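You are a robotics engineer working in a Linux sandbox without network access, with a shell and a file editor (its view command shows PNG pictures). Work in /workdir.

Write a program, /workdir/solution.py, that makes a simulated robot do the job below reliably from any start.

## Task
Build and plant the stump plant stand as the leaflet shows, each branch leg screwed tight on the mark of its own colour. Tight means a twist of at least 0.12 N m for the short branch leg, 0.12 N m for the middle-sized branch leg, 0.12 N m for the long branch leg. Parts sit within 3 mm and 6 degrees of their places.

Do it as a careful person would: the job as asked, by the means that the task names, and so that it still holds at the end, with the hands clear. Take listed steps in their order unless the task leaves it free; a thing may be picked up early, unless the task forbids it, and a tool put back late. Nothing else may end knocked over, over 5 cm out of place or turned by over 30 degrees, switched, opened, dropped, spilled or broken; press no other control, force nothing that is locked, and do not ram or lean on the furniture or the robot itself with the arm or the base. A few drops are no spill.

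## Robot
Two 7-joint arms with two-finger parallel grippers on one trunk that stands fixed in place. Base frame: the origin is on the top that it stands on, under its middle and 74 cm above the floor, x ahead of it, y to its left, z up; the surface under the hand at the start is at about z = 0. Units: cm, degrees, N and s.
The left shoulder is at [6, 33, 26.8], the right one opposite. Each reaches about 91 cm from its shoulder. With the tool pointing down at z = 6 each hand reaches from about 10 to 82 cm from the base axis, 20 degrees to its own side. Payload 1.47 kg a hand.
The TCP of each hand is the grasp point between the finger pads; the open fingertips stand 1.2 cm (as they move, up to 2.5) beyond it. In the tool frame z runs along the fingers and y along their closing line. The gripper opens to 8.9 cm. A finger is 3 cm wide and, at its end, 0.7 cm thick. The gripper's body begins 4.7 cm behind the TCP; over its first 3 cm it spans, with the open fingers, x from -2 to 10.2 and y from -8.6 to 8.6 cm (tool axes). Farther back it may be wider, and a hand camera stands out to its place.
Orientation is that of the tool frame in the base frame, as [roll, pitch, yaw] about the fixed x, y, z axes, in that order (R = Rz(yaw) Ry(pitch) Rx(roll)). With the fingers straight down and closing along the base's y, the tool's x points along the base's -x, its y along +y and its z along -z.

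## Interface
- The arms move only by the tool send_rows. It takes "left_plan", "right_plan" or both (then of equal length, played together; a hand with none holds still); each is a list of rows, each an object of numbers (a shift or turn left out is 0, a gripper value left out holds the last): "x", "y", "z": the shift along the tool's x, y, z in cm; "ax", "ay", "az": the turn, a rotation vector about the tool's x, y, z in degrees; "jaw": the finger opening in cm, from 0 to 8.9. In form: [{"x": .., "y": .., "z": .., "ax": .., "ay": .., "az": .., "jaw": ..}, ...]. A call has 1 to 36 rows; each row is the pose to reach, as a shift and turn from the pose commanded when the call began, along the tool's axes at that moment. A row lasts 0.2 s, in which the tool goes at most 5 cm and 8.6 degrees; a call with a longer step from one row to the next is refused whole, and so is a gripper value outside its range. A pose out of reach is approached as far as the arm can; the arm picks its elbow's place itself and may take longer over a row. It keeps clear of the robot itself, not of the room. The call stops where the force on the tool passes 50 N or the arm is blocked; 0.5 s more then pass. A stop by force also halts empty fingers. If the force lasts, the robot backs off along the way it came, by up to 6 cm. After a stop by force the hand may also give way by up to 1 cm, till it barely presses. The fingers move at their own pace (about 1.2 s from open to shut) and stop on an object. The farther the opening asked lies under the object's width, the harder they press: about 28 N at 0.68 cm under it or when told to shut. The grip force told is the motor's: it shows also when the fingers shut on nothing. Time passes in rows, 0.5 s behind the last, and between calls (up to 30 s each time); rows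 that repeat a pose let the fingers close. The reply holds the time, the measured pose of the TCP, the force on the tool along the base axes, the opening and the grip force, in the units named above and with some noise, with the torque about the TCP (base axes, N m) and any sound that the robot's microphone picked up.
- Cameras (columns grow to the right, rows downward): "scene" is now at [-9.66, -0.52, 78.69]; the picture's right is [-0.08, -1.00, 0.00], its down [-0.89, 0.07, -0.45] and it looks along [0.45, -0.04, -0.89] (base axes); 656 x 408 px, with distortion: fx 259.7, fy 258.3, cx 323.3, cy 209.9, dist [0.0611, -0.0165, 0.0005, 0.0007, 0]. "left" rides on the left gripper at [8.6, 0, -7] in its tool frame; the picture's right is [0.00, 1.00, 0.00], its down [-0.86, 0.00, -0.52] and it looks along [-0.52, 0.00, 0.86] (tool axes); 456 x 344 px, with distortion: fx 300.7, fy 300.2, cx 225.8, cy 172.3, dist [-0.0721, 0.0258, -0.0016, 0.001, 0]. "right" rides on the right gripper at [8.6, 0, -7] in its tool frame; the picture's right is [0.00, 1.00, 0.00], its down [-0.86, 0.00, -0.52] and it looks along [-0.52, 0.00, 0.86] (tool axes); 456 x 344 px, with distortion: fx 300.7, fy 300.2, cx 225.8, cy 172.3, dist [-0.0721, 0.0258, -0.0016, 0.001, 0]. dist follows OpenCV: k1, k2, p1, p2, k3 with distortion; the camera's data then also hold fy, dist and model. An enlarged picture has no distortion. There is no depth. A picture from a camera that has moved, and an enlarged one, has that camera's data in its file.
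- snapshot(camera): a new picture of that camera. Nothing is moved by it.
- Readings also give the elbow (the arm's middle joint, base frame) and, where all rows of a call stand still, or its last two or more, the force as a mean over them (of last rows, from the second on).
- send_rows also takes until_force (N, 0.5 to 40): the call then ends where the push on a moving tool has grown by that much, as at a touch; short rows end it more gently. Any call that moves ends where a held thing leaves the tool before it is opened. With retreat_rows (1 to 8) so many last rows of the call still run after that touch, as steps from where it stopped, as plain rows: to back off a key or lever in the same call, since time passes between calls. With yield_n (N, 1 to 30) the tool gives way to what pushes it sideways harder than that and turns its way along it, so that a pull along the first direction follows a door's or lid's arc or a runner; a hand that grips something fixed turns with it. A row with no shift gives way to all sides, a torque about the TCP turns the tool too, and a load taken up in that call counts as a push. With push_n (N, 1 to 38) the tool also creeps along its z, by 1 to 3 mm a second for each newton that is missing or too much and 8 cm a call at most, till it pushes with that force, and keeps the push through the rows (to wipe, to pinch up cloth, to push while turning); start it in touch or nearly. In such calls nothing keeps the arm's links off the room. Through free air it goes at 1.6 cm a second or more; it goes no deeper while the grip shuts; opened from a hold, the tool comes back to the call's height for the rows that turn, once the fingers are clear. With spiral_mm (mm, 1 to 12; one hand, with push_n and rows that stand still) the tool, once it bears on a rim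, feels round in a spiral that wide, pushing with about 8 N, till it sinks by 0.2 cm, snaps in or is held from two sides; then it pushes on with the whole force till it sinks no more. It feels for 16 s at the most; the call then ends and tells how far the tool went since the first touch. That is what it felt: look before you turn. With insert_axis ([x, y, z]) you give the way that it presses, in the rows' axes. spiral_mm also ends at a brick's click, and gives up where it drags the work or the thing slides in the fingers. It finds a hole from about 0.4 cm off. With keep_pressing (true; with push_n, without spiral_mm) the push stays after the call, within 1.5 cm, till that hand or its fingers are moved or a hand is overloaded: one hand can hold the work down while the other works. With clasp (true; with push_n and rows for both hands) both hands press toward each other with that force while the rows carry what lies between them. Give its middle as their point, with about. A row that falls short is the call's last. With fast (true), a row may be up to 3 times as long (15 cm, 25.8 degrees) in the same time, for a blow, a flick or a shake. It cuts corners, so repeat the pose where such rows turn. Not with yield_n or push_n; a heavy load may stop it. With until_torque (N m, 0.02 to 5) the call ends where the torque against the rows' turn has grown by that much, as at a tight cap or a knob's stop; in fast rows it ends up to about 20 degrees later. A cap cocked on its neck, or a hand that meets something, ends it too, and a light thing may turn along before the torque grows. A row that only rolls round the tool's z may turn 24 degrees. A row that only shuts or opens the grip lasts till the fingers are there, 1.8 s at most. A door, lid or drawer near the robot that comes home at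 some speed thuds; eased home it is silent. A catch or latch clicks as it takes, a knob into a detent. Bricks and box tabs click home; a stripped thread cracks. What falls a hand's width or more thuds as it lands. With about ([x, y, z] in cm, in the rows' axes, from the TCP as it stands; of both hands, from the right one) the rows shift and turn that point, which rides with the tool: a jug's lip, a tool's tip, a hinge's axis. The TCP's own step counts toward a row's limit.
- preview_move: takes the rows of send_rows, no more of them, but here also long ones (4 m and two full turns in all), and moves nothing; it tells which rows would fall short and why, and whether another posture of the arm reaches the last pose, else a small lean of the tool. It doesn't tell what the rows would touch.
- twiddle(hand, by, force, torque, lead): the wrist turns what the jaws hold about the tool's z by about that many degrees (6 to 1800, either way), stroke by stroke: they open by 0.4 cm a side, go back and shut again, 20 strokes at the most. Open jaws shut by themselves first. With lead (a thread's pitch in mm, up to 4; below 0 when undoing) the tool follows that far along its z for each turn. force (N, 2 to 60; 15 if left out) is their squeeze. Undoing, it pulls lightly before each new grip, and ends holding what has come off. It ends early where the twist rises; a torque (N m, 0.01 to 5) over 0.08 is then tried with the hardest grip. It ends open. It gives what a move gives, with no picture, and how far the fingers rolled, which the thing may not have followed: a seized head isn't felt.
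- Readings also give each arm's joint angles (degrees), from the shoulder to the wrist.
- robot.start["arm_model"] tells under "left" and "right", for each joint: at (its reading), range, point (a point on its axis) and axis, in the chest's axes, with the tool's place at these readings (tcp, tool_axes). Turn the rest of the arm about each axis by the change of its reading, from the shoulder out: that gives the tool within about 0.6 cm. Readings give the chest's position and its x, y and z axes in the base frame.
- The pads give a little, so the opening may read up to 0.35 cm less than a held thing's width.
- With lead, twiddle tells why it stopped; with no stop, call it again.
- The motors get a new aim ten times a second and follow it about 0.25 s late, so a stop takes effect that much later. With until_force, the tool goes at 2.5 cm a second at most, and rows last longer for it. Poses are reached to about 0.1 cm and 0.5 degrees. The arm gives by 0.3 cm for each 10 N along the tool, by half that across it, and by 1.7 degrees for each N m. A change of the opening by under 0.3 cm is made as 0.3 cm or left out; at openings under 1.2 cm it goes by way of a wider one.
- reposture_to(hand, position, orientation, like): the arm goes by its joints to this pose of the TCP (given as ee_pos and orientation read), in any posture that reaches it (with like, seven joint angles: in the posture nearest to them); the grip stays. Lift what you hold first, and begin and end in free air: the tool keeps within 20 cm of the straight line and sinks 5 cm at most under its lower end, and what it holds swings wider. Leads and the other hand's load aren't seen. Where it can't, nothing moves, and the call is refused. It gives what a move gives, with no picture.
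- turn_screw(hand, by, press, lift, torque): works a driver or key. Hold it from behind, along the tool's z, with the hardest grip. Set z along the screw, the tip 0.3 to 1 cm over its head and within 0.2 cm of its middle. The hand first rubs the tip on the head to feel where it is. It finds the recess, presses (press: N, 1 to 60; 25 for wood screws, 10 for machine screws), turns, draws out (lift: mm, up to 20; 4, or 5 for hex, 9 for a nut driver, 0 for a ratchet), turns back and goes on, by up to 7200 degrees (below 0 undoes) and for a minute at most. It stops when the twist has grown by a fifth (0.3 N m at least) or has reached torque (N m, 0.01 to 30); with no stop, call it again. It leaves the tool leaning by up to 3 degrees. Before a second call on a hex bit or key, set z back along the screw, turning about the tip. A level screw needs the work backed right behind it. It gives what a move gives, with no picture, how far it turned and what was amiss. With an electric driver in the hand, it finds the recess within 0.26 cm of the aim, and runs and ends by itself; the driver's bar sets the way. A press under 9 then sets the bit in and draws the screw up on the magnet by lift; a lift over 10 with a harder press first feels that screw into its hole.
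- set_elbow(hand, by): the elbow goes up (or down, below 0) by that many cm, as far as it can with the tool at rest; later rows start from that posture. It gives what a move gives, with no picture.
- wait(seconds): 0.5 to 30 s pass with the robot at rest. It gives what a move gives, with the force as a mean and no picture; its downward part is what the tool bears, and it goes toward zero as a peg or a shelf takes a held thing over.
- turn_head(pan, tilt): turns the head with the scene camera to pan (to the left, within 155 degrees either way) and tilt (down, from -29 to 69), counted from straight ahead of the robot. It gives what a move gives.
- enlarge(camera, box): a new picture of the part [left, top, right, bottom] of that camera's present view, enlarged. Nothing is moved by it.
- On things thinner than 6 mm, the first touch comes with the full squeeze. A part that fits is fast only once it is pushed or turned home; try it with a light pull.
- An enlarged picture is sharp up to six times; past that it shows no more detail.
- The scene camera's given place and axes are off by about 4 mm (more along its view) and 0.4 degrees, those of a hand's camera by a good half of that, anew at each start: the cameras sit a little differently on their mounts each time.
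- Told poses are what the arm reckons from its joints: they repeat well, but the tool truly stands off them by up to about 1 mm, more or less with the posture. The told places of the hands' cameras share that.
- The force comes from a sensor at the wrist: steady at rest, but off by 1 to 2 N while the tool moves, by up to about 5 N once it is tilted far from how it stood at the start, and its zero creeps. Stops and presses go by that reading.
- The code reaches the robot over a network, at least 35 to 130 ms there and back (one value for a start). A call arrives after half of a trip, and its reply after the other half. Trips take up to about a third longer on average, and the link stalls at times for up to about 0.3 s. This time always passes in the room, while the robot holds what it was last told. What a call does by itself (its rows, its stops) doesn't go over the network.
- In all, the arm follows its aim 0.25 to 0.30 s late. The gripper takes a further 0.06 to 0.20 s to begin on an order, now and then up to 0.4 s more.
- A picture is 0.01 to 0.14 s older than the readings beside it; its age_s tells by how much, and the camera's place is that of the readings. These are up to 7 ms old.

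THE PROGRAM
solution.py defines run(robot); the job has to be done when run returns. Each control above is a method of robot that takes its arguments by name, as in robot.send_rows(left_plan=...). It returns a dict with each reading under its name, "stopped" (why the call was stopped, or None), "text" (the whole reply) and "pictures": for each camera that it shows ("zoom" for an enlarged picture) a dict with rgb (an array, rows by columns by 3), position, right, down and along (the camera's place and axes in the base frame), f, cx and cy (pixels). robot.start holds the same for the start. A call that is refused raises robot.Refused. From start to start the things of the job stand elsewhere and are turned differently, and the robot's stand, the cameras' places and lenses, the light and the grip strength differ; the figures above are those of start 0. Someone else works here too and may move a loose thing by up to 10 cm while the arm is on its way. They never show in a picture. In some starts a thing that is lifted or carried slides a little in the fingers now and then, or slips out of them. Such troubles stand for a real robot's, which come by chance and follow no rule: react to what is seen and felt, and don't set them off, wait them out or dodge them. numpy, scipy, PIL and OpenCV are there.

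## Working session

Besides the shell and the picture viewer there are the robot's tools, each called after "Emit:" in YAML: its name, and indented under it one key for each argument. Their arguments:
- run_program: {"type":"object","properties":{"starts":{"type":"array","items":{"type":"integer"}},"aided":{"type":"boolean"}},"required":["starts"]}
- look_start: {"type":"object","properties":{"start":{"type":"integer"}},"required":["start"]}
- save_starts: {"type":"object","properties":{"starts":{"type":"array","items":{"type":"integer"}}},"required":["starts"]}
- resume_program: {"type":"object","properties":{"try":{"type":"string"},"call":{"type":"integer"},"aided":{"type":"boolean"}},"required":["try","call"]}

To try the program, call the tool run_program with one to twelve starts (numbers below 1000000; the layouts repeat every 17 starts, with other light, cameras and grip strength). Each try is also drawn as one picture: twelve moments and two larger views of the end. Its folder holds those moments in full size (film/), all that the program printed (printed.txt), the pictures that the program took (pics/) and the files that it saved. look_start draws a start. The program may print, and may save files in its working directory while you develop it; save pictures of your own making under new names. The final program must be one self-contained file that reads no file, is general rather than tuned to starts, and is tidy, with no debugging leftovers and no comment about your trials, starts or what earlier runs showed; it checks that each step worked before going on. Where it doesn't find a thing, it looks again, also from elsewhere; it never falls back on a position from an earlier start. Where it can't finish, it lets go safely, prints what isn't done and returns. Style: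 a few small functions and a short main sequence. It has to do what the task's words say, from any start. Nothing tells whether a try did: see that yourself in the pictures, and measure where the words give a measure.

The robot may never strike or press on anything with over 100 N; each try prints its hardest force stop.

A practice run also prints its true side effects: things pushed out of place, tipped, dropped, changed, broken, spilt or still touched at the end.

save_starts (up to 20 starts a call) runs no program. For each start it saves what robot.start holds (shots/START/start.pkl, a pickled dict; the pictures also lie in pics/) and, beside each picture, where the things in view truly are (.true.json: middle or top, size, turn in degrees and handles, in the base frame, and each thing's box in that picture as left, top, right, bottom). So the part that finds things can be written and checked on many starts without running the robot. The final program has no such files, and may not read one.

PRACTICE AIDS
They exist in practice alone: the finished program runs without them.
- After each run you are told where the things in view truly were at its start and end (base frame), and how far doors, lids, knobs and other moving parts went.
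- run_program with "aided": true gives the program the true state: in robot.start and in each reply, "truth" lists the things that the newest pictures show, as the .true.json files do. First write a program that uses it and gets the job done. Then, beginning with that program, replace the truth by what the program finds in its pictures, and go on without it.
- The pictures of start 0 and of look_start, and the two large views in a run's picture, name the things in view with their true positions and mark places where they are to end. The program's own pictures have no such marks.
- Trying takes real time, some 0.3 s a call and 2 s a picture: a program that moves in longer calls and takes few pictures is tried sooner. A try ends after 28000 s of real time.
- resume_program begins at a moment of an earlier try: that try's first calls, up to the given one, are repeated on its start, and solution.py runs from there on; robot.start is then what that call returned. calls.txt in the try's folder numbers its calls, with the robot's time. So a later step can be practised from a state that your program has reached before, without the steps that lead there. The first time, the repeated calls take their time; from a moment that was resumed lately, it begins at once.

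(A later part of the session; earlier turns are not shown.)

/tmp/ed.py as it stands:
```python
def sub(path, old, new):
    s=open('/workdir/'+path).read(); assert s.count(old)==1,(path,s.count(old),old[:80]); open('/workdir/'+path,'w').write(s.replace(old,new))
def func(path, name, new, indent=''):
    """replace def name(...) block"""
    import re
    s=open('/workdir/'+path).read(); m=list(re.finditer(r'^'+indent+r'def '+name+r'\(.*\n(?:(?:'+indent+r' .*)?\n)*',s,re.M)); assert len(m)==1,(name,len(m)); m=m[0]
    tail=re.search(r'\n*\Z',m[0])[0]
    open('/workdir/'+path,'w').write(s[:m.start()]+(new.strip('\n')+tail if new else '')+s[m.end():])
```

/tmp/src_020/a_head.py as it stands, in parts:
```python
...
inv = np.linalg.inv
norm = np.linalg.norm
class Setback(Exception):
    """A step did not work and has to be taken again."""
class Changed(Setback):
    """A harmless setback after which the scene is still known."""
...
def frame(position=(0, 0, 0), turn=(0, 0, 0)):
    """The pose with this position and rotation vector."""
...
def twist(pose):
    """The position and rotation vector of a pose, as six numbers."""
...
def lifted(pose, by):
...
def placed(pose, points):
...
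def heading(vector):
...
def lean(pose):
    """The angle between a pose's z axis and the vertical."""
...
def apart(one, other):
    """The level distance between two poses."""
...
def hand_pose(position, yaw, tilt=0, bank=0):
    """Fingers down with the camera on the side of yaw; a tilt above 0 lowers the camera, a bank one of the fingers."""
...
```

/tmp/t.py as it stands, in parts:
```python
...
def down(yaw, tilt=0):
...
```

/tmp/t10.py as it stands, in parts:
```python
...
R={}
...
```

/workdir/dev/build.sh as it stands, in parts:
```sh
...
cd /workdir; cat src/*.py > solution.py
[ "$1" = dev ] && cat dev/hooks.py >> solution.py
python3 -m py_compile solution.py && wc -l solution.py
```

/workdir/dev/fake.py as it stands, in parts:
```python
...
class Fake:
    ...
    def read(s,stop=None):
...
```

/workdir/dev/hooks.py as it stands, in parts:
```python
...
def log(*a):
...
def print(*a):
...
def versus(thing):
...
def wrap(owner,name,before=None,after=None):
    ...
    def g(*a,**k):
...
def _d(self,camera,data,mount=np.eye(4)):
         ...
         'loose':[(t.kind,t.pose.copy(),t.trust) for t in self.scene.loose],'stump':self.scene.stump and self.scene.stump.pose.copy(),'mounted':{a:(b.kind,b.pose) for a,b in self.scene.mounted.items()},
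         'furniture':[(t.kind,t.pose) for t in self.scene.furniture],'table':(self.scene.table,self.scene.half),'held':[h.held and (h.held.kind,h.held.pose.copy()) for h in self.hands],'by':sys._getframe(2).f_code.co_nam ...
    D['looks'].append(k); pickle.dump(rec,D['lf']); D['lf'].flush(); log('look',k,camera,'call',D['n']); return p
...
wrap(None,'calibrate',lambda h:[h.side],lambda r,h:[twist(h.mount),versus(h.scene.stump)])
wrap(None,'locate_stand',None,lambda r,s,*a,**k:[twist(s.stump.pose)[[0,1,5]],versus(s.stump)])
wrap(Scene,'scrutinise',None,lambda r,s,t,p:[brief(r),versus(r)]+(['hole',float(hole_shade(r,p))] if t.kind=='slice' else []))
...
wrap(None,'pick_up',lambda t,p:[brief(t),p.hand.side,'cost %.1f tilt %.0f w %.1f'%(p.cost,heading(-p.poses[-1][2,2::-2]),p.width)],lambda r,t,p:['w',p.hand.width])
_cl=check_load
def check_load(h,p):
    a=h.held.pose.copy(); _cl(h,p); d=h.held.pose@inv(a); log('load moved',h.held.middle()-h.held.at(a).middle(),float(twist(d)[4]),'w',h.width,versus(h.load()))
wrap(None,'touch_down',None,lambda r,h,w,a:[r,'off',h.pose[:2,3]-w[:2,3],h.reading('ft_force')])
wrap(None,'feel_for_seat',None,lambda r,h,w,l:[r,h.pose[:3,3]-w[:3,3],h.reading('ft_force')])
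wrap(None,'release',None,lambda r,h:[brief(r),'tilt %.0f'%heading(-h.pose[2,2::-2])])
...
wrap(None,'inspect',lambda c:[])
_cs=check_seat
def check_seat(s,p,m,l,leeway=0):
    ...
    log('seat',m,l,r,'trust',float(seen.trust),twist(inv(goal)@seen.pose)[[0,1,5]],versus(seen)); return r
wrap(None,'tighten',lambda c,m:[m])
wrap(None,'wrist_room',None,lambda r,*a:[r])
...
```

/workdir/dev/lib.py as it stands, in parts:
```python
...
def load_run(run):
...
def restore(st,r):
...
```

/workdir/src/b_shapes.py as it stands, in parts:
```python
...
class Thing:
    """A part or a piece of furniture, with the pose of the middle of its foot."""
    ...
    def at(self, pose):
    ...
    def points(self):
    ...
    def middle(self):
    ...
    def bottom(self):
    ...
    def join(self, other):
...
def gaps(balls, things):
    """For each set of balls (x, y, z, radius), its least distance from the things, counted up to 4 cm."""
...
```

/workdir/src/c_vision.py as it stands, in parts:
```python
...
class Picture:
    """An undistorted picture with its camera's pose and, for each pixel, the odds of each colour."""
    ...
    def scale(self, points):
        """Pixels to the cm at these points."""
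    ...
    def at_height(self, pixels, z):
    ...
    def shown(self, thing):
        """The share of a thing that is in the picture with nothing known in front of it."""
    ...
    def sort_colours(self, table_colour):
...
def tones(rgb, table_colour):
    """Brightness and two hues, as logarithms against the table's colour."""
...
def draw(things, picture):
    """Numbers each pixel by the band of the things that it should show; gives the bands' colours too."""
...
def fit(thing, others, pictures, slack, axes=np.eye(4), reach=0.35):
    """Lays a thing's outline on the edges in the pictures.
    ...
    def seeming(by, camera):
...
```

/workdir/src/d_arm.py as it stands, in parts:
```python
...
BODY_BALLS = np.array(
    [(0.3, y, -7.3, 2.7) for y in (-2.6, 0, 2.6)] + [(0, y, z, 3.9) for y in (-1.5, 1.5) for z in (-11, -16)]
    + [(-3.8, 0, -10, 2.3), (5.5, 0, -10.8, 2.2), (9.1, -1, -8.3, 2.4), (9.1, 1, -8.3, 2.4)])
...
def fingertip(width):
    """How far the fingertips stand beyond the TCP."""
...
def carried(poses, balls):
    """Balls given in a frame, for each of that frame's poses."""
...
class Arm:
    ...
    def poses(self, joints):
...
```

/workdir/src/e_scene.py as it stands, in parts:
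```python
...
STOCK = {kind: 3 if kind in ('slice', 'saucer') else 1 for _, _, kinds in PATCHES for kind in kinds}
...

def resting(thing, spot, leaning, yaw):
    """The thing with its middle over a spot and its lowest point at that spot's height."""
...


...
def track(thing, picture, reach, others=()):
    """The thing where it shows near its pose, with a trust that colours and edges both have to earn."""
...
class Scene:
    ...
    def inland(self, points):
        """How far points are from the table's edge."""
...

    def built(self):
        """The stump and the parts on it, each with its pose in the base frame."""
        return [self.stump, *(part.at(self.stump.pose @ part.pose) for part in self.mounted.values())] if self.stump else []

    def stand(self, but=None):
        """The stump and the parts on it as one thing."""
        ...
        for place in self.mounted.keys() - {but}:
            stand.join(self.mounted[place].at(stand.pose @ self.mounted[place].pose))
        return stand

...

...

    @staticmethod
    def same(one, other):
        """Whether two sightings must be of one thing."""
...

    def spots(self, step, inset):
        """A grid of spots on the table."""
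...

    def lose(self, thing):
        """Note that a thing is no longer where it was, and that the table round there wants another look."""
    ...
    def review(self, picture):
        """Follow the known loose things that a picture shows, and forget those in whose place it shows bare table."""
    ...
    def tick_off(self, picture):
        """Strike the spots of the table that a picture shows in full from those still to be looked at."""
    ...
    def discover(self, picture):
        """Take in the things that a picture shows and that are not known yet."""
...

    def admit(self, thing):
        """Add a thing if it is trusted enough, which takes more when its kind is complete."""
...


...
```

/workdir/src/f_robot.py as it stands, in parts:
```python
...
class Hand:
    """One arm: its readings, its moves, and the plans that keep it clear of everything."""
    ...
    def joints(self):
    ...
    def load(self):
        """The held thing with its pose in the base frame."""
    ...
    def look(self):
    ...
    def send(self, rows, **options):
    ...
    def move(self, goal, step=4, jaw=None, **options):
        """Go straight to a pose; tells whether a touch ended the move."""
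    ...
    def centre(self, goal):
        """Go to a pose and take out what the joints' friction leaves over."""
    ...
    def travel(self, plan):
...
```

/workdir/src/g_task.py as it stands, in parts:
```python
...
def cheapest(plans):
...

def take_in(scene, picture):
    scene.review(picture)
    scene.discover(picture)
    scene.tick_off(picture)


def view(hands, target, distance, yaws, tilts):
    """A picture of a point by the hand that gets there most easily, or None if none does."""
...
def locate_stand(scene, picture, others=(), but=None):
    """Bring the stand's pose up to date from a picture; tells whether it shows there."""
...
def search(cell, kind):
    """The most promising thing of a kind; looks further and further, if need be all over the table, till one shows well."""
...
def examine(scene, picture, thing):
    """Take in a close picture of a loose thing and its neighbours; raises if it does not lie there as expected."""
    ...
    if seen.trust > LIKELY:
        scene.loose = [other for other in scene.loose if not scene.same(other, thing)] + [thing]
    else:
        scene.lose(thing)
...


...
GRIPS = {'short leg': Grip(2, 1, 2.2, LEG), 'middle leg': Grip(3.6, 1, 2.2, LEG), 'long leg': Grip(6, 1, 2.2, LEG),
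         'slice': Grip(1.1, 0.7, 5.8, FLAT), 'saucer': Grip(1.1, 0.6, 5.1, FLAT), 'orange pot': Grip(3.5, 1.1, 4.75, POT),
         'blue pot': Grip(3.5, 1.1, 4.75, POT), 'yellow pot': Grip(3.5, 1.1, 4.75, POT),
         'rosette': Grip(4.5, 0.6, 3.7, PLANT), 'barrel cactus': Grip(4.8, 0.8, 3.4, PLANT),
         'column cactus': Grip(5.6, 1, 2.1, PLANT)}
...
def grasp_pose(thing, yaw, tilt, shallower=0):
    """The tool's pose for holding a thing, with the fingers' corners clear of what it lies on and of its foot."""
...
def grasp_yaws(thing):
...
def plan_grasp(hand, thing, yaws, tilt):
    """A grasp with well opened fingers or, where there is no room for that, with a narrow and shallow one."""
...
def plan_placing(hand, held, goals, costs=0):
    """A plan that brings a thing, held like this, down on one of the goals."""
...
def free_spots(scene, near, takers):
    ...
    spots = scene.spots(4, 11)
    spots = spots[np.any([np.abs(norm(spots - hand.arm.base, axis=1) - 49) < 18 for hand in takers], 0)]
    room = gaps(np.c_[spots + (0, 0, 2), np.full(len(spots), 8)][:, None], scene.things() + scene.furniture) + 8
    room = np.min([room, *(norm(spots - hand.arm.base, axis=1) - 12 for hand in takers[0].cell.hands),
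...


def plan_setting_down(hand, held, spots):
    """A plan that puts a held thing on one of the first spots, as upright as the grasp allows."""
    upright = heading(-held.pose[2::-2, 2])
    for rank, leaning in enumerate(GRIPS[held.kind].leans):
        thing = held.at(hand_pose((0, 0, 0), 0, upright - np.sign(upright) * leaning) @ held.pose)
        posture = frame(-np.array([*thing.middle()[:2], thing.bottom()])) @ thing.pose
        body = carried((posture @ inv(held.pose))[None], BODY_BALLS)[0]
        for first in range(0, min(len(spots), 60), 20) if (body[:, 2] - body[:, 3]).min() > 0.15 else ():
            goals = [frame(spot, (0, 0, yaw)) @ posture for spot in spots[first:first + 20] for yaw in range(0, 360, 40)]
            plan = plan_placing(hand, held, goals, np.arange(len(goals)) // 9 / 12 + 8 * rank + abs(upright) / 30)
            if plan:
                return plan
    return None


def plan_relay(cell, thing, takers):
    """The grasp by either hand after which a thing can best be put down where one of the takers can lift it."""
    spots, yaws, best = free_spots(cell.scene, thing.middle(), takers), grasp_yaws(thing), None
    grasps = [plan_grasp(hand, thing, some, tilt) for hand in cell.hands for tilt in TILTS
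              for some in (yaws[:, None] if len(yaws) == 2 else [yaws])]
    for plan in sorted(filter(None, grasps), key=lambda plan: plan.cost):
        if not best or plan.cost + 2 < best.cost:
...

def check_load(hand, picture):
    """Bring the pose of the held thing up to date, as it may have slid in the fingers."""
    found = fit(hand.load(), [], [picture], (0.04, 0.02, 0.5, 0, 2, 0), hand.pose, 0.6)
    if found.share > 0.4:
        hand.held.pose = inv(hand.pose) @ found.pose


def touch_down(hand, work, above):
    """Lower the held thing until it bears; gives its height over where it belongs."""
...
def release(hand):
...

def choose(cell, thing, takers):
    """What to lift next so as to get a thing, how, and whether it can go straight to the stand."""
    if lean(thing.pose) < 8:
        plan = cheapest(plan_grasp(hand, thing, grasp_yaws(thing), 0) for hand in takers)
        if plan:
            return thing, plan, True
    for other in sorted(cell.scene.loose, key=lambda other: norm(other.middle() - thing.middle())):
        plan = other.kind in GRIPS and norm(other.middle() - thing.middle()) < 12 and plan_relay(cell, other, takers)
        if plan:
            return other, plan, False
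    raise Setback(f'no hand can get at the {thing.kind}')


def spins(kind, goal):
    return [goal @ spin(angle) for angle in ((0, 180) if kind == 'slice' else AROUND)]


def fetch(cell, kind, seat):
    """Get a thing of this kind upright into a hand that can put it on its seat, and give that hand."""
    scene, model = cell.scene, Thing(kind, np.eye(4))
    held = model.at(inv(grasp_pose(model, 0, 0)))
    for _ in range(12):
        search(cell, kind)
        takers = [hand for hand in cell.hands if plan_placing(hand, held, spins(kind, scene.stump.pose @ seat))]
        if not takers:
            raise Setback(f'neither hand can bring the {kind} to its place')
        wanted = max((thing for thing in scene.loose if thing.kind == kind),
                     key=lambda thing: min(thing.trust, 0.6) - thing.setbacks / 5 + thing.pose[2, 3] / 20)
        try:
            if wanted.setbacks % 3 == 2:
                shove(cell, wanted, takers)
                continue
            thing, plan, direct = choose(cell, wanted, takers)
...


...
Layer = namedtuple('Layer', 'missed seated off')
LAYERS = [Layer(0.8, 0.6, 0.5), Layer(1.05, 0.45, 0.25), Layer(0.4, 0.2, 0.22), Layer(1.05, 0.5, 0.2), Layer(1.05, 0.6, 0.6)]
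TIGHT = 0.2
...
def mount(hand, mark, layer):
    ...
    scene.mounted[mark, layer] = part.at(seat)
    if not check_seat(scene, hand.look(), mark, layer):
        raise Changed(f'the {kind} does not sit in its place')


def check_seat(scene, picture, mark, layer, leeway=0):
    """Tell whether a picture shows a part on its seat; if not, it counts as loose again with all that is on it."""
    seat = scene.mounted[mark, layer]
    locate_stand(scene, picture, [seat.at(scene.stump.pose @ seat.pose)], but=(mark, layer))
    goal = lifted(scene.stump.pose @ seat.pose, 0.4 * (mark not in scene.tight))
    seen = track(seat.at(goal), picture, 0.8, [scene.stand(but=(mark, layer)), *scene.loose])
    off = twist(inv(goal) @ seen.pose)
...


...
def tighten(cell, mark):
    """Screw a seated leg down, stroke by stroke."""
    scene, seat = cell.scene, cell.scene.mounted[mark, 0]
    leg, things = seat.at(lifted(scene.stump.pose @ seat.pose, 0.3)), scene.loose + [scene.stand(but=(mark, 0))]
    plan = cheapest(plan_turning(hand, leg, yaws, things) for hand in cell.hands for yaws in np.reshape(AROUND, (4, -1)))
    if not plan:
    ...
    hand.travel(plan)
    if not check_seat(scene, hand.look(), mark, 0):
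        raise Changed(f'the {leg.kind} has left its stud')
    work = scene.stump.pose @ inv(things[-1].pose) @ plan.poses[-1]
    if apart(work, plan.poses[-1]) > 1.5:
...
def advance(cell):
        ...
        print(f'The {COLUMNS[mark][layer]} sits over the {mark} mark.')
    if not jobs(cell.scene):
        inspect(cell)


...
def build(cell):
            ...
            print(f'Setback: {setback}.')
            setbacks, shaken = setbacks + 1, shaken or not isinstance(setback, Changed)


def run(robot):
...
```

```bash
cd /workdir; cat > /tmp/e3.py <<'E'
exec(open('/tmp/ed.py').read())
G='src/g_task.py'
sub(G,"""        scene.loose = [other for other in scene.loose if not scene.same(other, thing)] + [thing]
""","""        for double in [other for other in scene.loose if alike(other, thing)]:
            scene.lose(double)
        scene.loose.append(thing)
""")
s=open('src/e_scene.py').read(); i=s.index('    @staticmethod\n    def same'); j=s.index('    def spots('); open('src/e_scene.py','w').write(s[:i]+s[j:])
sub('src/e_scene.py',"def resting(",'''def alike(one, other):
    """Whether two sightings can only be of the same thing."""
    return one.kind == other.kind and (STOCK[one.kind] == 1 or norm((one.middle() - other.middle()) * (1, 1, 2)) < 2)


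def resting(''')
sub(G,"""    spots = spots[np.any([np.abs(norm(spots - hand.arm.base, axis=1) - 49) < 18 for hand in takers], 0)]
""","""    reached = np.any([np.abs(norm(spots - hand.arm.base, axis=1) - 49) < 18 for hand in takers], 0)
    spots = spots[reached & (spots[:, 0] > 10)]
""")
func(G,'plan_setting_down','''
def plan_setting_down(hand, held, spots):
    """A plan that puts a held thing on one of the first spots, as upright as the grasp allows.

    A thing that has to stay lying gets room beyond its top, for the grasp that will stand it up.
    """
    scene, upright = hand.scene, heading(-held.pose[2::-2, 2])
    for rank, leaning in enumerate(GRIPS[held.kind].leans):
        thing = held.at(hand_pose((0, 0, 0), 0, upright - np.sign(upright) * leaning) @ held.pose)
        posture = frame(-np.array([*thing.middle()[:2], thing.bottom()])) @ thing.pose
        body = carried((posture @ inv(held.pose))[None], BODY_BALLS)[0]
        for first in range(0, min(len(spots), 60), 20) if (body[:, 2] - body[:, 3]).min() > 0.15 else ():
            goals = np.array([frame(spot, (0, 0, yaw)) @ posture
                              for spot in spots[first:first + 20] for yaw in range(0, 360, 40)])
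            beyond = carried(goals, np.array([(0, 0, 12, 8), (0, 0, 20, 8)])) + [(0, 0, 10, 0), (0, 0, 18, 0)]
            cramped = (4 - gaps(beyond, scene.things() + scene.furniture)) * (75 < leaning < 180)
            plan = plan_placing(hand, held, goals, np.arange(len(goals)) // 9 / 12 + 8 * rank + abs(upright) / 30 + cramped)
            if plan:
                return plan
    return None
''')
func(G,'pick_up','''
def sight_load(hand, picture, held):
    """A held thing as a picture shows it near the given pose in the tool's frame."""
    slack = (0.2, 0.02, 0.5, 0, 2, 2 * (held.kind == 'slice'))
    found = fit(held.at(hand.pose @ held.pose), [], [picture], slack, hand.pose, 0.6)
    return held.at(inv(hand.pose) @ found.pose) if found.share > 0.4 else held


def close_on(hand, thing):
    """Shut the fingers on a thing, and note how it sits and how it looks between them."""
    grip, pose = GRIPS[thing.kind], inv(hand.pose) @ thing.pose
    hand.grip(0)
    if abs(hand.width - grip.width) > 1.2:
        raise Setback(f'the fingers missed the {thing.kind}')
    hand.scene.loose.remove(thing)
    held = thing.at(frame((0, -placed(pose, (0, 0, grip.height))[1], 0)) @ pose)
    hand.seeming = sight_load(hand, hand.look(), held)
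    hand.held = held if norm(held.middle() - hand.seeming.middle()) < 0.6 else held.at(hand.seeming.pose)
    hand.held_width = hand.width


def pick_up(thing, plan):
    hand = plan.hand
    hand.travel(plan)
    examine(hand.scene, hand.look(), thing)
    tilt, yaw = heading(-plan.poses[-1][2, 2::-2]), heading(plan.poses[-1][:, 1]) + 90
    yaws = [other for other in grasp_yaws(thing) if abs((other - yaw + 180) % 360 - 180) < 25]
    plan = yaws and plan_grasp(hand, thing, yaws, tilt)
    if not plan or apart(plan.poses[0], hand.pose) > 3 or np.abs(plan.joints - hand.joints).max() > 40:
        raise Changed(f'the {thing.kind} needs another grasp')
    hand.move(plan.poses[0], jaw=plan.width)
    hand.grip(plan.width)
    work = plan.poses[-1]
    hand.move(work, 0.5, until_force=5)
    if norm(hand.pose[:3, 3] - work[:3, 3]) > 0.45:
        raise Setback(f'the fingers did not get down to the {thing.kind}')
    hand.centre(lifted(work, max(0, hand.pose[2, 3] - work[2, 3] - 0.1)))
    close_on(hand, thing)
    hand.move(lifted(hand.pose, 7), 2.5)
''')
func(G,'check_load','''
def check_load(hand, picture):
    """Bring the pose of the held thing up to date if it has slid in the fingers."""
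    seen = sight_load(hand, picture, hand.seeming)
    if norm(seen.points() - hand.seeming.points(), axis=1).mean() > 0.14:
        hand.held.pose, hand.seeming = seen.pose @ inv(hand.seeming.pose) @ hand.held.pose, seen
''')
func(G,'choose','''
def choose(cell, thing, takers):
    """What to lift next so as to get a thing, how, and whether it can go straight to the stand."""
    scene = cell.scene
    direct = cheapest(plan_grasp(hand, thing, grasp_yaws(thing), 0) for hand in takers if lean(thing.pose) < 8)
    relay = None if direct and direct.cost < 6 else plan_relay(cell, thing, takers)
    if direct and not (relay and relay.cost + 2 < direct.cost):
        return thing, direct, True
    if relay:
        return thing, relay, False
    if thing.error > 0.55 and (picture := view(cell.hands, thing.middle(), 22, range(0, 360, 20), (0, -20, 20))):
        examine(scene, picture, thing)
        thing.error = min(thing.error, 0.5)
        raise Changed(f'the {thing.kind} needed a closer look')
    for other in sorted(scene.loose, key=lambda other: apart(other.pose, thing.pose)):
        if other is not thing and other.kind in GRIPS and apart(other.pose, thing.pose) < 12:
            if plan := plan_relay(cell, other, takers):
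                return other, plan, False
    raise Setback(f'no hand can get at the {thing.kind}')
''')
sub(G,"""    for _ in range(12):
        search(cell, kind)
""","""    for attempt in range(12):
        wanted = search(cell, kind)
        cell.tries += attempt > 2
""")
sub(G,"""        wanted = max((thing for thing in scene.loose if thing.kind == kind),
                     key=lambda thing: min(thing.trust, 0.6) - thing.setbacks / 5 + thing.pose[2, 3] / 20)
""","")
sub(G,"""            if wanted.setbacks % 3 == 2:
""","""            if wanted.setbacks % 3 == 2:
                wanted.setbacks += 1
""")
func(G,'mount','''
def sink(hand, work, layer):
    """Lower the held part on to its seat; tells whether it went all the way down."""
    limits = LAYERS[layer]
    height = touch_down(hand, work, limits.missed + 0.3)
    return height < limits.seated or layer < 3 and height < limits.missed + 0.4 and feel_for_seat(hand, work, limits.seated)


def locate_seat(scene, picture, mark, layer, others=()):
    """Where a picture shows that a part belongs, by the whole stand and by the part under it; None if it does not."""
    if not locate_stand(scene, picture, others, but=(mark, layer)):
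        return None
    goal = scene.stump.pose @ seat_of(mark, layer)
    if layer:
        under, rest = scene.part(mark, layer - 1), scene.stand(but=(mark, layer - 1))
        found = fit(under, [rest, *others], [picture], (0.2, 0.2, 0, 0, 0, 2), reach=0.4)
        goal[:2, 3] += (found.pose - under.pose)[:2, 3] / 2 * (found.share > 0.4)
    return goal


def mount(hand, mark, layer):
    """Put the held part on its seat, let go, and check by eye that it sits there."""
    scene, kind = hand.scene, hand.held.kind
    plan = plan_placing(hand, hand.held, spins(kind, scene.stump.pose @ seat_of(mark, layer)))
    if not plan:
        raise Setback(f'there is no way down to the place of the {kind}')
    hand.travel(plan)
    picture = hand.look()
    check_load(hand, picture)
    goal = locate_seat(scene, picture, mark, layer, [hand.load()])
    if goal is None:
        raise Setback('the stand is not where it was')
    work = level(hand, goal)
    if apart(work, plan.poses[-1]) > 1.5:
        raise Changed('the stand has moved')
    if not sink(hand, work, layer):
        hand.move(lifted(hand.pose, 7), 2.5)
        hand.held.setbacks += 1
        raise (Changed if hand.held.setbacks < 3 else Setback)(f'the {kind} did not find its seat')
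    hand.send([{}] * 3, push_n=3)
    part = release(hand)
    scene.loose.remove(part)
    scene.mounted[mark, layer] = part.at(seat_of(mark, layer))
    picture = hand.look()
    if not (sits(scene, picture, mark, layer, goal) or check_seat(scene, picture, mark, layer)):
        scene.unmount(picture, mark, layer)
        raise Changed(f'the {kind} does not sit in its place')


def sits(scene, picture, mark, layer, goal, leeway=0):
    """Whether a picture shows a part at its goal, or a loose leg as far over it as its thread leaves it."""
    goal = lifted(goal, 0.4 * (mark not in scene.tight))
    seen = track(scene.part(mark, layer).at(goal), picture, 0.8, [scene.stand(but=(mark, layer)), *scene.loose])
    off = twist(inv(goal) @ seen.pose)
    return seen.trust > 0.15 and norm(off[:2]) < LAYERS[layer].off + leeway and abs(off[5]) < 4 + 10 * leeway
''')
func(G,'check_seat','''
def check_seat(scene, picture, mark, layer, leeway=0):
    """Whether a picture shows the stand with a part on its seat."""
    goal = locate_seat(scene, picture, mark, layer, [scene.part(mark, layer)])
    return goal is not None and sits(scene, picture, mark, layer, goal, leeway)
''')
func(G,'inspect','''
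def confirm(cell, mark, layer):
    """Check from up to two sides that a part still sits on its seat; if not, it counts as loose again."""
    scene, yaws, doubt = cell.scene, np.arange(0, 360, 20), None
    for _ in range(2):
        target = scene.part(mark, layer).middle()
        if picture := view(cell.hands, target, 23, yaws, (0, -15)):
            if check_seat(scene, picture, mark, layer, leeway=0.2):
                take_in(scene, picture)
                return True
            yaws, doubt = heading(picture.pose[:3, 3] - target) + np.arange(80, 281, 20), picture
    if doubt:
        scene.unmount(doubt, mark, layer)
    return not doubt


def inspect(cell):
    """Find the topmost part over each mark that still sits on its seat."""
    for mark in COLUMNS:
        for layer in reversed(range(mark in cell.scene.tight, len(LAYERS))):
            if (mark, layer) in cell.scene.mounted and confirm(cell, mark, layer):
                break
''')
sub(G,"""    if not check_seat(scene, hand.look(), mark, 0):
        raise Changed(f'the {leg.kind} has left its stud')
""","""    if not check_seat(scene, hand.look(), mark, 0):
        raise Setback(f'the {leg.kind} does not show on its stud')
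""")
sub(G,"""    scene, seat = cell.scene, cell.scene.mounted[mark, 0]
    leg, things = seat.at(lifted(scene.stump.pose @ seat.pose, 0.3)), scene.loose + [scene.stand(but=(mark, 0))]
""","""    scene, leg = cell.scene, cell.scene.part(mark, 0)
    leg.pose, things = lifted(leg.pose, 0.3), scene.loose + [scene.stand(but=(mark, 0))]
""")
sub(G,"""    if not jobs(cell.scene):
        inspect(cell)
""","""    cell.tries = 0
    if not jobs(cell.scene):
        inspect(cell)
""")
sub(G,"""            setbacks, shaken = setbacks + 1, shaken or not isinstance(setback, Changed)
""","""            setbacks, shaken = setbacks + 1, shaken or not isinstance(setback, Changed)
            cell.tries += 1
""")
sub(G,"""def take_in(scene, picture):
    scene.review(picture)
    scene.discover(picture)
    scene.tick_off(picture)


""","")
s=open(G).read().replace('take_in(scene, ','scene.take_in('); open(G,'w').write(s)
E_='src/e_scene.py'
sub(E_,"""    def built(self):
        \"\"\"The stump and the parts on it, each with its pose in the base frame.\"\"\"
        return [self.stump, *(part.at(self.stump.pose @ part.pose) for part in self.mounted.values())] if self.stump else []
""","""    def part(self, mark, layer):
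        \"\"\"A mounted part with its pose in the base frame.\"\"\"
        return self.mounted[mark, layer].at(self.stump.pose @ self.mounted[mark, layer].pose)

    def built(self):
        return [self.stump, *(self.part(*place) for place in self.mounted)] if self.stump else []
""")
sub(E_,"stand.join(self.mounted[place].at(stand.pose @ self.mounted[place].pose))","stand.join(self.part(*place))")
sub(E_,"""    def admit(self, thing):""",'''    def take_in(self, picture):
        self.review(picture)
        self.discover(picture)
        self.tick_off(picture)

    def unmount(self, picture, mark, layer):
        """Count the top part over a mark as loose again, wherever a picture shows it."""
        self.loose.append(self.part(mark, layer))
        self.lost.add(self.mounted.pop((mark, layer)).kind)
        self.take_in(picture)

    def admit(self, thing):''')
sub(G,"LAYERS = [Layer(0.8, 0.6, 0.5), Layer(1.05, 0.45, 0.25), Layer(0.4, 0.2, 0.22), Layer(1.05, 0.5, 0.2), Layer(1.05, 0.6, 0.6)]",
"LAYERS = [Layer(0.8, 0.6, 0.5), Layer(1.05, 0.45, 0.35), Layer(0.4, 0.2, 0.28), Layer(1.05, 0.5, 0.17),\n          Layer(1.05, 0.6, 0.6)]")

H='dev/hooks.py'
s=open(H).read(); i=s.index('_cl=check_load'); j=s.index("wrap(None,'touch_down'")
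s=s[:i]+'''_cl=check_load
def check_load(h,p):
    a=h.seeming; b=sight_load(h,p,a); v=versus(h.load()); _cl(h,p); log('load moved',b.middle()-a.middle(),twist(b.pose@inv(a.pose))[4:],'d',float(norm(b.points()-a.points(),axis=1).mean()),'w',h.width,v,*(['ADOPT',versus(h.load())] if h.seeming is not a else []))
wrap(None,'close_on',None,lambda r,h,t:['seeming',h.seeming.middle()-h.held.middle(),twist(h.seeming.pose@inv(h.held.pose))[4:],versus(h.load())])
'''+s[j:]
i=s.index('_cs=check_seat'); j=s.index("wrap(None,'tighten'")
s=s[:i]+'''_cs=sits
def sits(s,p,m,l,goal,leeway=0):
    r=_cs(s,p,m,l,goal,leeway); goal=lifted(goal,.4*(m not in s.tight)); seen=track(s.part(m,l).at(goal),p,.8,[s.stand(but=(m,l)),*s.loose])
    log('seat',m,l,r,'trust',float(seen.trust),twist(inv(goal)@seen.pose)[[0,1,5]],versus(seen)); return r
wrap(Scene,'unmount',lambda s,p,m,l:[m,l])
wrap(Hand,'swing',None,lambda r,h,g,c=2:[r,c,g.round(),h.joints.round()]) if 0 else None
_sw=Hand.swing
def _s(h,g,c=2):
    r=_sw(h,g,c)
    if not r or c<2: log('swing',h.side,r,c,g.round(),h.joints.round())
    return r
Hand.swing=_s
'''+s[j:]
s=s.replace("lambda r,s,*a,**k:[twist(s.stump.pose)","lambda r,s,*a,**k:[r,twist(s.stump.pose)").replace("'by':sys._getframe(2).f_code.co_name,","'by':sys._getframe(3 if sys._getframe(2).f_code.co_name=='view' else 2).f_code.co_name,")
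open(H,'w').write(s)
E
python3 /tmp/e3.py; dev/build.sh dev; cat dev/fake.py
```

```text
1948 solution.py
exec(open('/workdir/dev/lib.py').read())
import io
def rgb_of(c):
    b,rg,bg=[m for n,m,_ in COLOURS if n==c][{'grey':-1,'wood':-1,'table':0,'blue':2}.get(c,0)]; g=b-(rg+bg)/3
    return ((np.exp([g+rg,g,g+bg])-.1)*(105,115,92)).clip(0,255)
class Fake:
    class Refused(Exception): pass
    def __init__(s,n,seed=0):
        st,o,things=truths(n); L=pickle.load(open('/workdir/data/leaf.pkl','rb'))[n]; s.T,s.half=L[1:]; s.leaf=Thing('leaflet',L[0]); s.rng=np.random.default_rng(seed)
        s.things=[t for t in things if t.kind!='leaflet']; s.arms={h:Arm(st,h) for h in('left','right')}; s.q={h:np.array(st[h+'_joint angles'],float) for h in s.arms}
        if seed:
            s.things=[t for t in s.things if t.kind in('stump','strip','long leg')]
            s.things=[t.at(frame(t.pose[:3,3])@spin(s.rng.uniform(0,360))) if t.kind=='stump' else t for t in s.things]
        for k in STOCK:
            while sum(t.kind==k for t in s.things)<STOCK[k]:
                p=np.r_[s.rng.uniform((3,-70),(85,30)),0]; t=resting(Thing(k,np.eye(4)),p,90 if 'leg' in k else 0,s.rng.uniform(0,360)); pts=np.pad(t.points()[::5],((0,0),(0,1)))[None]
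                if (s.half-np.abs(placed(inv(s.T),p)[:2])).min()>4 and gaps(pts,s.things+[s.leaf,Thing('post',np.eye(4))])[0]>2.5 and placed(inv(s.leaf.pose),p)[1]<-10 and min(norm(p-a.base) for a in s.arms.values())>11.5 and 12<norm(p-[x for x in s.things if x.kind=='stump'][0].middle())<45: s.things.append(t)
        s.w={h:8.9 for h in s.arms}; s.held={h:None for h in s.arms}; s.t=0; s.turn={}; s.tz={h:0 for h in s.arms}; s.head=o['wide'][0]; s.pan=-10; s.hits=[]
        s.cam={h:inv(s.pose(h))@Picture(st['pictures'][h]).pose for h in s.arms}; s.start=dict(st); s.start.update(s.read()); s.st=st
    def pose(s,h): return s.arms[h].poses(s.q[h][None])[0]
    def read(s,stop=None):
        r={'time_s':s.t,'stopped':stop,'text':''}
        for h in s.arms:
            P=s.pose(h); r.update({h+'_ee_pos':P[:3,3].tolist(),h+'_orientation':Rotation.from_matrix(P[:3,:3]).as_euler('xyz',degrees=True).tolist(),h+'_joint angles':s.q[h].tolist(),h+'_grip_width':s.w[h],h+'_ft_force':[0,0,0],h+'_ft_torque':[0,0,s.tz[h]]})
        return r
    def turn_head(s,pan,tilt): s.pan=pan; s.t+=1; return s.read()
    def wait(s,seconds): s.t+=seconds; return s.read()
    def enlarge(s,camera,box):
        if camera=='scene': base=s.head; C=Picture(base).pose; C=frame(C[:3,3])@spin(s.pan+10)@frame(-C[:3,3])@C
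        else: base=s.st['pictures'][camera]; C=s.pose(camera)@s.cam[camera]
        H,W=base['rgb'].shape[:2]; z=W/(box[2]-box[0])
        d=dict(rgb=np.zeros((H,W,3),np.uint8),position=C[:3,3],right=C[:3,0],down=C[:3,1],along=C[:3,2],f=base['f']*z,cx=(base['cx']-box[0])*z,cy=(base['cy']-box[1])*z); P=Picture(d)
        ths=[t for t in s.things+[s.leaf] if placed(inv(C),t.middle())[2]>3]; b,c=draw(ths,P) if ths else (np.zeros((H,W),int),['table'])
        im=np.array([rgb_of(x if x not in('rough','room') else 'bark')*(.8+.2*((i*7)%3)) for i,x in enumerate(c)])[b]
        g=P.at_height(np.mgrid[:W,:H].T.astype(float),0); out=(np.abs(placed(inv(s.T),g)[...,:2])>s.half).any(2); im[out&(b==0)]=rgb_of('bark')
        d['rgb']=(im+s.rng.normal(0,1.5,im.shape)).clip(1,255).astype(np.uint8); return dict(s.read(),pictures={'zoom':d})
    def put(s,h,q):
        s.q[h]=q
        if s.held[h]: t,rel=s.held[h]; t.pose=s.pose(h)@rel
        B=s.arms[h].balls(q[None],s.w[h]); P=s.pose(h)
        g=gaps(B[:,7:],[t for t in s.things+[s.leaf] if not(s.held[h] and t is s.held[h][0]) and apart(t.pose@frame((0,0,GRIPS[t.kind].height if t.kind in GRIPS else 0)),P)>2.6])[0]
        if g<-.05: s.hits.append((round(s.t),round(g,2)))
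    def reposture_to(s,hand,position,orientation,like):
        for q in np.linspace(s.q[hand],like,8)[1:]: s.put(hand,q)
        s.t+=2.2; return s.read()
    def send_rows(s,left_plan=None,right_plan=None,until_force=None,until_torque=None,push_n=None):
        h='left' if left_plan else 'right'; rows=left_plan or right_plan; P0=s.pose(h); s.t+=.6; assert len(rows)<=36; last=np.zeros(6)
        for r in rows:
            v=np.array([r.get(k,0) for k in ROW]); assert norm(v[:3]-last[:3])<=5 and norm(v[3:]-last[3:])<=(24 if set(r)=={'az'} else 8.6); s.t+=.2; d=v-last; last=v
            P=P0@frame(v[:3],v[3:]); q,ok=s.arms[h].postures(P[None],s.q[h][None])
            if set(r)=={'az'}: q=s.q[h][None]+np.eye(7)[6]*d[5]*s.arms[h].mirror; ok=[abs(q[0,6])<179]
            if not ok[0]: s.hits.append((round(s.t),'reach')); return s.read()
            s.put(h,q[0])
            if s.held[h]:
                t=s.held[h][0]
                if 'leg' in t.kind and 4.5<t.pose[2,3]<5.7 and set(r)=={'az'}:
                    s.turn[t.kind]=s.turn.get(t.kind,0)+d[5]
                    if s.turn[t.kind]>1430:
                        s.tz[h]+=.08; t.pose[2,3]=5; s.held[h]=(t,inv(s.pose(h))@t.pose)
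                        if until_torque: return s.read('as asked')
                st=[x for x in s.things if x.kind=='stump'][0]; floor=0
                for m in COLUMNS:
                    if t.kind in COLUMNS[m] and apart(st.pose@STUDS[m],t.pose)<1: l=COLUMNS[m].index(t.kind); floor=seat_of(m,l)[2,3]+.4*(l==0)
                z=t.points()[:,2].min()
                if until_force and z<floor: s.put(h,s.arms[h].postures(lifted(P,floor-z)[None],q)[0][0]); return s.read('as asked')
            if 'jaw' in r:
                s.w[h]=r['jaw']; s.held[h]=None; s.tz[h]=0; s.t+=.6*(len(rows)==1)
                for t in s.things:
                    if t.kind in GRIPS and r['jaw']<GRIPS[t.kind].width:
                        g=placed(inv(P)@t.pose,(0,0,GRIPS[t.kind].height))
                        if abs(g[0])<1.6 and abs(g[1])<1 and 0<g[2]<fingertip(GRIPS[t.kind].width): t.pose=P@frame((0,-g[1],0))@inv(P)@t.pose; s.held[h]=(t,inv(P)@t.pose); s.w[h]=GRIPS[t.kind].width
        return s.read()
if __name__=='__main__':
    base=dict(globals())
    for a in sys.argv[1:]:
        n,_,seed=a.partition(':'); os.makedirs(f'/tmp/fake/{a}',exist_ok=True); os.chdir('/workdir'); R=Fake(int(n),int(seed or 0)); os.chdir(f'/tmp/fake/{a}')
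        G={}; exec(compile(open('/workdir/solution.py').read(),'solution.py','exec'),G); sys.stdout.write(f'== {a}\n'); G['run'](R); print('hits',R.hits[:8],flush=True)
```

```bash
cd /workdir; export OMP_NUM_THREADS=1; (timeout 500 python3 dev/fake.py 4 6 > /tmp/f1.txt 2>&1 &) ; timeout 500 python3 dev/fake.py 15 0:3 > /tmp/f2.txt 2>&1; sleep 5; cat /tmp/f1.txt /tmp/f2.txt
```

```text
== 4
y", line 937, in call
    reply = getattr(self.robot, control)(**arguments)
  File "/workdir/dev/fake.py", line 34, in enlarge
    im=np.array([rgb_of(x if x not in('rough','room') else 'bark')*(.8+.2*((i*7)%3)) for i,x in enumerate(c)])[b]
                 ~~~~~~^^^^^^^^^^^^^^^^^^^^^^^^^^^^^^^^^^^^^^^^^^^
  File "/workdir/dev/fake.py", line 4, in rgb_of
    b,rg,bg=[m for n,m,_ in COLOURS if n==c][{'grey':-1,'wood':-1,'table':0,'blue':2}.get(c,0)]; g=b-(rg+bg)/3
            ~~~~~~~~~~~~~~~~~~~~~~~~~~~~~~~~^^^^^^^^^^^^^^^^^^^^^^^^^^^^^^^^^^^^^^^^^^^^^^^^^^^
IndexError: list index out of range

real 0 cpu 1
hits []
== 6
y", line 937, in call
    reply = getattr(self.robot, control)(**arguments)
  File "/workdir/dev/fake.py", line 34, in enlarge
    im=np.array([rgb_of(x if x not in('rough','room') else 'bark')*(.8+.2*((i*7)%3)) for i,x in enumerate(c)])[b]
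                 ~~~~~~^^^^^^^^^^^^^^^^^^^^^^^^^^^^^^^^^^^^^^^^^^^
  File "/workdir/dev/fake.py", line 4, in rgb_of
    b,rg,bg=[m for n,m,_ in COLOURS if n==c][{'grey':-1,'wood':-1,'table':0,'blue':2}.get(c,0)]; g=b-(rg+bg)/3
            ~~~~~~~~~~~~~~~~~~~~~~~~~~~~~~~~^^^^^^^^^^^^^^^^^^^^^^^^^^^^^^^^^^^^^^^^^^^^^^^^^^^
IndexError: list index out of range

real 0 cpu 1
hits []
== 15
y", line 937, in call
    reply = getattr(self.robot, control)(**arguments)
  File "/workdir/dev/fake.py", line 34, in enlarge
    im=np.array([rgb_of(x if x not in('rough','room') else 'bark')*(.8+.2*((i*7)%3)) for i,x in enumerate(c)])[b]
                 ~~~~~~^^^^^^^^^^^^^^^^^^^^^^^^^^^^^^^^^^^^^^^^^^^
  File "/workdir/dev/fake.py", line 4, in rgb_of
    b,rg,bg=[m for n,m,_ in COLOURS if n==c][{'grey':-1,'wood':-1,'table':0,'blue':2}.get(c,0)]; g=b-(rg+bg)/3
            ~~~~~~~~~~~~~~~~~~~~~~~~~~~~~~~~^^^^^^^^^^^^^^^^^^^^^^^^^^^^^^^^^^^^^^^^^^^^^^^^^^^
IndexError: list index out of range

real 0 cpu 1
hits []
== 0:3
y", line 937, in call
    reply = getattr(self.robot, control)(**arguments)
  File "/workdir/dev/fake.py", line 34, in enlarge
    im=np.array([rgb_of(x if x not in('rough','room') else 'bark')*(.8+.2*((i*7)%3)) for i,x in enumerate(c)])[b]
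                 ~~~~~~^^^^^^^^^^^^^^^^^^^^^^^^^^^^^^^^^^^^^^^^^^^
  File "/workdir/dev/fake.py", line 4, in rgb_of
    b,rg,bg=[m for n,m,_ in COLOURS if n==c][{'grey':-1,'wood':-1,'table':0,'blue':2}.get(c,0)]; g=b-(rg+bg)/3
            ~~~~~~~~~~~~~~~~~~~~~~~~~~~~~~~~^^^^^^^^^^^^^^^^^^^^^^^^^^^^^^^^^^^^^^^^^^^^^^^^^^^
IndexError: list index out of range

real 0 cpu 1
hits []
```

```bash
cd /workdir; sed -i "s/^def rgb_of(c):/def rgb_of(c):\n    c='wood' if c=='plank' else c/" dev/fake.py; export OMP_NUM_THREADS=1; (timeout 560 python3 dev/fake.py 4 6 15 0:3 > /tmp/f1.txt 2>&1 &) ; cat > dev/train2.py <<'E'
exec(open('/workdir/dev/lib.py').read())
# per-class tone samples from hand pictures of finished runs
S={}; rng=np.random.default_rng(0)
for run in sys.argv[2:]:
    st,L=load_run(run); seen={}
    for r in L:
        if r['by'] not in('examine','pick_up','mount','inspect','confirm','survey') or r['readings']['time_s']>1100: continue
        if r['by']=='mount' and any(r['held']): continue
        c,P,d=restore(st,r); th=[]
        for t in c.scene.loose:
            if P.shown(t)>.9 and P.scale(t.middle())>(9 if r['camera']!='scene' else 0) and t.trust>.45:
                u=track(t,P,1)
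                if u.trust>.42: th.append(u)
        if c.scene.stump and r['by']!='survey': th+=[t for t in c.scene.built() if placed(inv(P.pose),t.middle())[2]>3]
        if not th: continue
        rest=[t for t in c.scene.loose if not any(norm(t.middle()-u.middle())<1.5 for u in th) and placed(inv(P.pose),t.middle())[2]>3]
        b,cols=draw(th+rest,P); owner=['table']+[t.kind for t in th for so in t.solids for _ in so.colours]; T=tones(P.rgb,c.table_colours[r['camera']])
        ok=(cv2.morphologyEx(b,cv2.MORPH_GRADIENT,np.ones((5,5) if r['camera']!='scene' else (3,3)))==0)&(cv2.erode(P.open.astype(np.uint8),np.ones((9,9)))>0)
        for k in np.unique(b[ok]):
            if k>=len(owner): continue
            m=ok&(b==k)
            if k==0:
                g=P.at_height(np.argwhere(m)[:,::-1],0); v=T[m][(c.scene.inland(g)>3)&(cv2.dilate(b,np.ones((9,9)))[m]==0)]
            else: v=T[m]
            if cols[k] in('rough','room') or not len(v): continue
            S.setdefault((owner[k].split()[-1] if 'cactus' not in owner[k] else owner[k],str(cols[k]),run,r['camera']=='scene'),[]).append(v[rng.permutation(len(v))[:max(5,min(len(v)//5,300))]])
pickle.dump({k:np.vstack(v) for k,v in S.items()},open(sys.argv[1],'wb'))
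E
time python3 dev/train2.py data/hand020.pkl $(cd runs; ls -d 020_*); ls data; cat /tmp/f1.txt
```

```text
hand020.pkl
leaf.pkl
mounts.pkl
survey0.pkl
survey1.pkl
survey10.pkl
survey11.pkl
survey12.pkl
survey13.pkl
survey14.pkl
survey15.pkl
survey16.pkl
survey2.pkl
survey3.pkl
survey4.pkl
survey5.pkl
survey6.pkl
survey7.pkl
survey8.pkl
survey9.pkl
tones0.pkl
tones1.pkl
== 4
53 Setback: the fingers missed the short leg.
848 The stand is built and planted.
real 110 cpu 109
hits [(664, 'reach')]
== 6
805 The stand is built and planted.
real 76 cpu 184
hits []
real	3m33.051s
user	3m23.489s
sys	0m5.924s
```

```bash
cd /workdir; cat > dev/coleval.py <<'E'
exec(open('/workdir/dev/lib.py').read())
D=pickle.load(open(sys.argv[1],'rb')); R={}
for (own,col,run,sc),v in D.items():
    if len(v)<60: continue
    P=Picture.__new__(Picture); b,rg,bg=v.T; g=b-(rg+bg)/3; P.rgb=(np.exp(np.c_[g+rg,g,g+bg])-.1).astype(np.float32)[None]; P.open=np.ones((1,len(v)),bool); P.sort_colours(np.ones(3))
    R.setdefault((own,col),[]).append((float(P.odds[col].mean()),max((o.mean(),k) for k,o in P.odds.items() if k not in(col,'plank'))[1]))
for k,v in sorted(R.items()):
    v.sort(); print('%-28s n=%2d  min %.2f(%s) p25 %.2f(%s) med %.2f'%(' '.join(k),len(v),*v[0],*v[len(v)//4],v[len(v)//2][0]))
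E
python3 dev/coleval.py data/hand020.pkl; cat /tmp/f1.txt | tail -8; grep -n -B8 "fingers missed" /tmp/fake/4/log.txt | cut -c1-150; python3 -c "
import pickle
for f in ('tones0','tones1'): print({k:len(v) for k,v in pickle.load(open('/workdir/data/%s.pkl'%f,'rb')).items()})"
```

```text
barrel cactus black          n=10  min 0.39(grey) p25 0.78(grey) med 0.89
barrel cactus green          n=13  min 0.95(table) p25 0.97(yellow) med 0.98
barrel cactus grey           n= 8  min 0.60(black) p25 0.66(black) med 0.79
column cactus black          n=11  min 0.43(grey) p25 0.70(grey) med 0.78
column cactus grey           n=12  min 0.69(yellow) p25 0.87(bark) med 0.89
column cactus teal           n=17  min 0.82(table) p25 0.83(table) med 0.84
leg bark                     n=21  min 0.63(red) p25 0.68(red) med 0.73
leg blue                     n= 1  min 0.85(yellow) p25 0.85(yellow) med 0.85
leg red                      n= 3  min 0.94(bark) p25 0.94(bark) med 0.98
leg yellow                   n=15  min 0.85(bark) p25 0.89(bark) med 0.91
pot blue                     n=18  min 0.82(grey) p25 0.89(table) med 0.93
pot red                      n=17  min 0.78(bark) p25 0.85(bark) med 0.88
pot yellow                   n=16  min 0.72(wood) p25 0.92(wood) med 0.96
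rosette black                n=13  min 0.66(grey) p25 0.79(grey) med 0.85
rosette grey                 n=13  min 0.44(black) p25 0.75(blue) med 0.79
rosette purple               n=18  min 0.68(blue) p25 0.73(blue) med 0.76
saucer grey                  n=22  min 0.82(table) p25 0.89(table) med 0.94
slice bark                   n=23  min 0.48(black) p25 0.67(grey) med 0.72
slice wood                   n=23  min 0.76(grey) p25 0.89(bark) med 0.95
strip plank                  n=19  min 0.82(wood) p25 0.84(wood) med 0.88
stump bark                   n=12  min 0.78(red) p25 0.79(black) med 0.81
stump blue                   n=11  min 0.84(purple) p25 0.97(yellow) med 0.99
stump red                    n= 1  min 1.00(bark) p25 1.00(bark) med 1.00
stump wood                   n=12  min 0.78(bark) p25 0.84(bark) med 0.88
stump yellow                 n=11  min 0.46(wood) p25 0.87(bark) med 0.96
table table                  n=23  min 0.88(wood) p25 0.91(grey) med 0.94
53 Setback: the fingers missed the short leg.
848 The stand is built and planted.
real 110 cpu 109
hits [(664, 'reach')]
== 6
805 The stand is built and planted.
real 76 cpu 184
hits []
33-  38.2  route right 0 vias [35.0, 8.0, 0.0, 117.0, -0.0, 55.0, 95.0]
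34-  40.4  look 11 right call 41
35-  40.4  locate_stand -> True [44.4, -1.5, 0.01] err [0.0, -0.0, 0.0] lean 0/0 dyaw 0.0
36-  40.4 calibrate -> [0.0, 0.01, 0.06, 0.01, -0.01, -0.02] err [0.0, 0.0, 0.0] lean 0/0 dyaw 0.0
37-  40.4 pick_up short leg 0.78 [16,11] L90 right cost 12.6 tilt 20 w 3.7
38-  40.4  route right 1 vias [84.0, 18.0, -0.0, 114.0, -13.0, 65.0, -29.0]
39-  44.8  look 12 right call 44
40-  44.8  scrutinise -> short leg 0.85 [16,11] L90 err [-0.02, 0.05, 0.05] lean 90/90 dyaw 0.1
41:  53.4 ## Setback: the fingers missed the short leg.
{np.str_('yellow'): 5805, np.str_('bark'): 15000, np.str_('blue'): 3074, np.str_('brass'): 6714, np.str_('red'): 4497, np.str_('wood'): 7200, np.str_('black'): 4559, np.str_('white'): 4200, np.str_('orange'): 750, 'table': 5100, np.str_('navy'): 450, np.str_('plank'): 1350, np.str_('grit'): 4119, np.str_('purple'): 1650, np.str_('teal'): 1500, np.str_('green'): 1050}
{'paper': 16000, 'table': 72357, np.str_('blue'): 5950, np.str_('plank'): 14088, np.str_('wood'): 15643, np.str_('yellow'): 7403, np.str_('navy'): 8492, np.str_('ochre'): 8435, np.str_('black'): 11369, np.str_('brass'): 9094, np.str_('purple'): 9530, np.str_('green'): 7406, np.str_('bark'): 18062, np.str_('teal'): 8857, np.str_('red'): 6431, np.str_('grit'): 11179, np.str_('orange'): 8304, np.str_('steel'): 13103, np.str_('floor'): 1723}
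```

```bash
cd /workdir; grep -h "pick_up .* L[0-9]" runs/020_*/log.txt | grep -v "\->" | awk '{print $3,$4,$(NF-2),$NF}' | sort | uniq -c; python3 - <<'E'
exec(open('/workdir/dev/lib.py').read())
for k in ('short leg','middle leg','long leg'):
    t=resting(Thing(k,np.eye(4)),np.zeros(3),90,0)
    for tilt in (20,33,-50):
        y=grasp_yaws(t)[0 if tilt>0 else 1]; p=grasp_pose(t,y,tilt); L=t.height-1.05
        print(k,tilt,'axis pts in tool',placed(inv(p)@t.pose,[(0,0,0),(0,0,GRIPS[k].height),(0,0,L)])[:,[0,2]].round(2).tolist(),fingertip(2.2).round(2))
E
cat /tmp/f1.txt | tail -8
```

```text
      1 barrel 0.54 -0 4.9
      2 blue pot -0 6.2
      1 blue pot -50 6.2
      2 blue pot 20 6.2
      1 blue pot 50 6.2
      1 long leg -50 2.8
     41 middle leg -0 3.7
      1 middle leg -20 2.8
      2 middle leg -20 3.7
      1 middle leg -50 2.8
     17 middle leg -50 3.7
      6 middle leg 20 3.7
      7 middle leg 33 3.7
      7 short leg -0 3.7
      3 short leg -50 3.7
      1 short leg 20 2.8
      2 short leg 20 3.7
      7 short leg 33 3.7
short leg 20 axis pts in tool [[-1.76, 2.79], [0.12, 2.11], [1.1, 1.75]] 2.5
short leg 33 axis pts in tool [[-1.35, 3.36], [0.33, 2.27], [1.21, 1.7]] 2.5
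short leg -50 axis pts in tool [[0.58, 3.7], [-0.71, 2.17], [-1.38, 1.37]] 2.5
middle leg 20 axis pts in tool [[-2.72, 3.14], [0.66, 1.91], [2.59, 1.21]] 2.5
middle leg 33 axis pts in tool [[-1.97, 3.77], [1.05, 1.8], [2.77, 0.69]] 2.5
middle leg -50 axis pts in tool [[1.19, 4.44], [-1.12, 1.68], [-2.44, 0.11]] 2.5
long leg 20 axis pts in tool [[-4.97, 3.96], [0.66, 1.91], [2.78, 1.14]] 2.5
long leg 33 axis pts in tool [[-3.98, 5.07], [1.05, 1.8], [2.94, 0.58]] 2.5
long leg -50 axis pts in tool [[2.74, 6.28], [-1.12, 1.68], [-2.57, -0.04]] 2.5
53 Setback: the fingers missed the short leg.
848 The stand is built and planted.
real 110 cpu 109
hits [(664, 'reach')]
== 6
805 The stand is built and planted.
real 76 cpu 184
hits []
```

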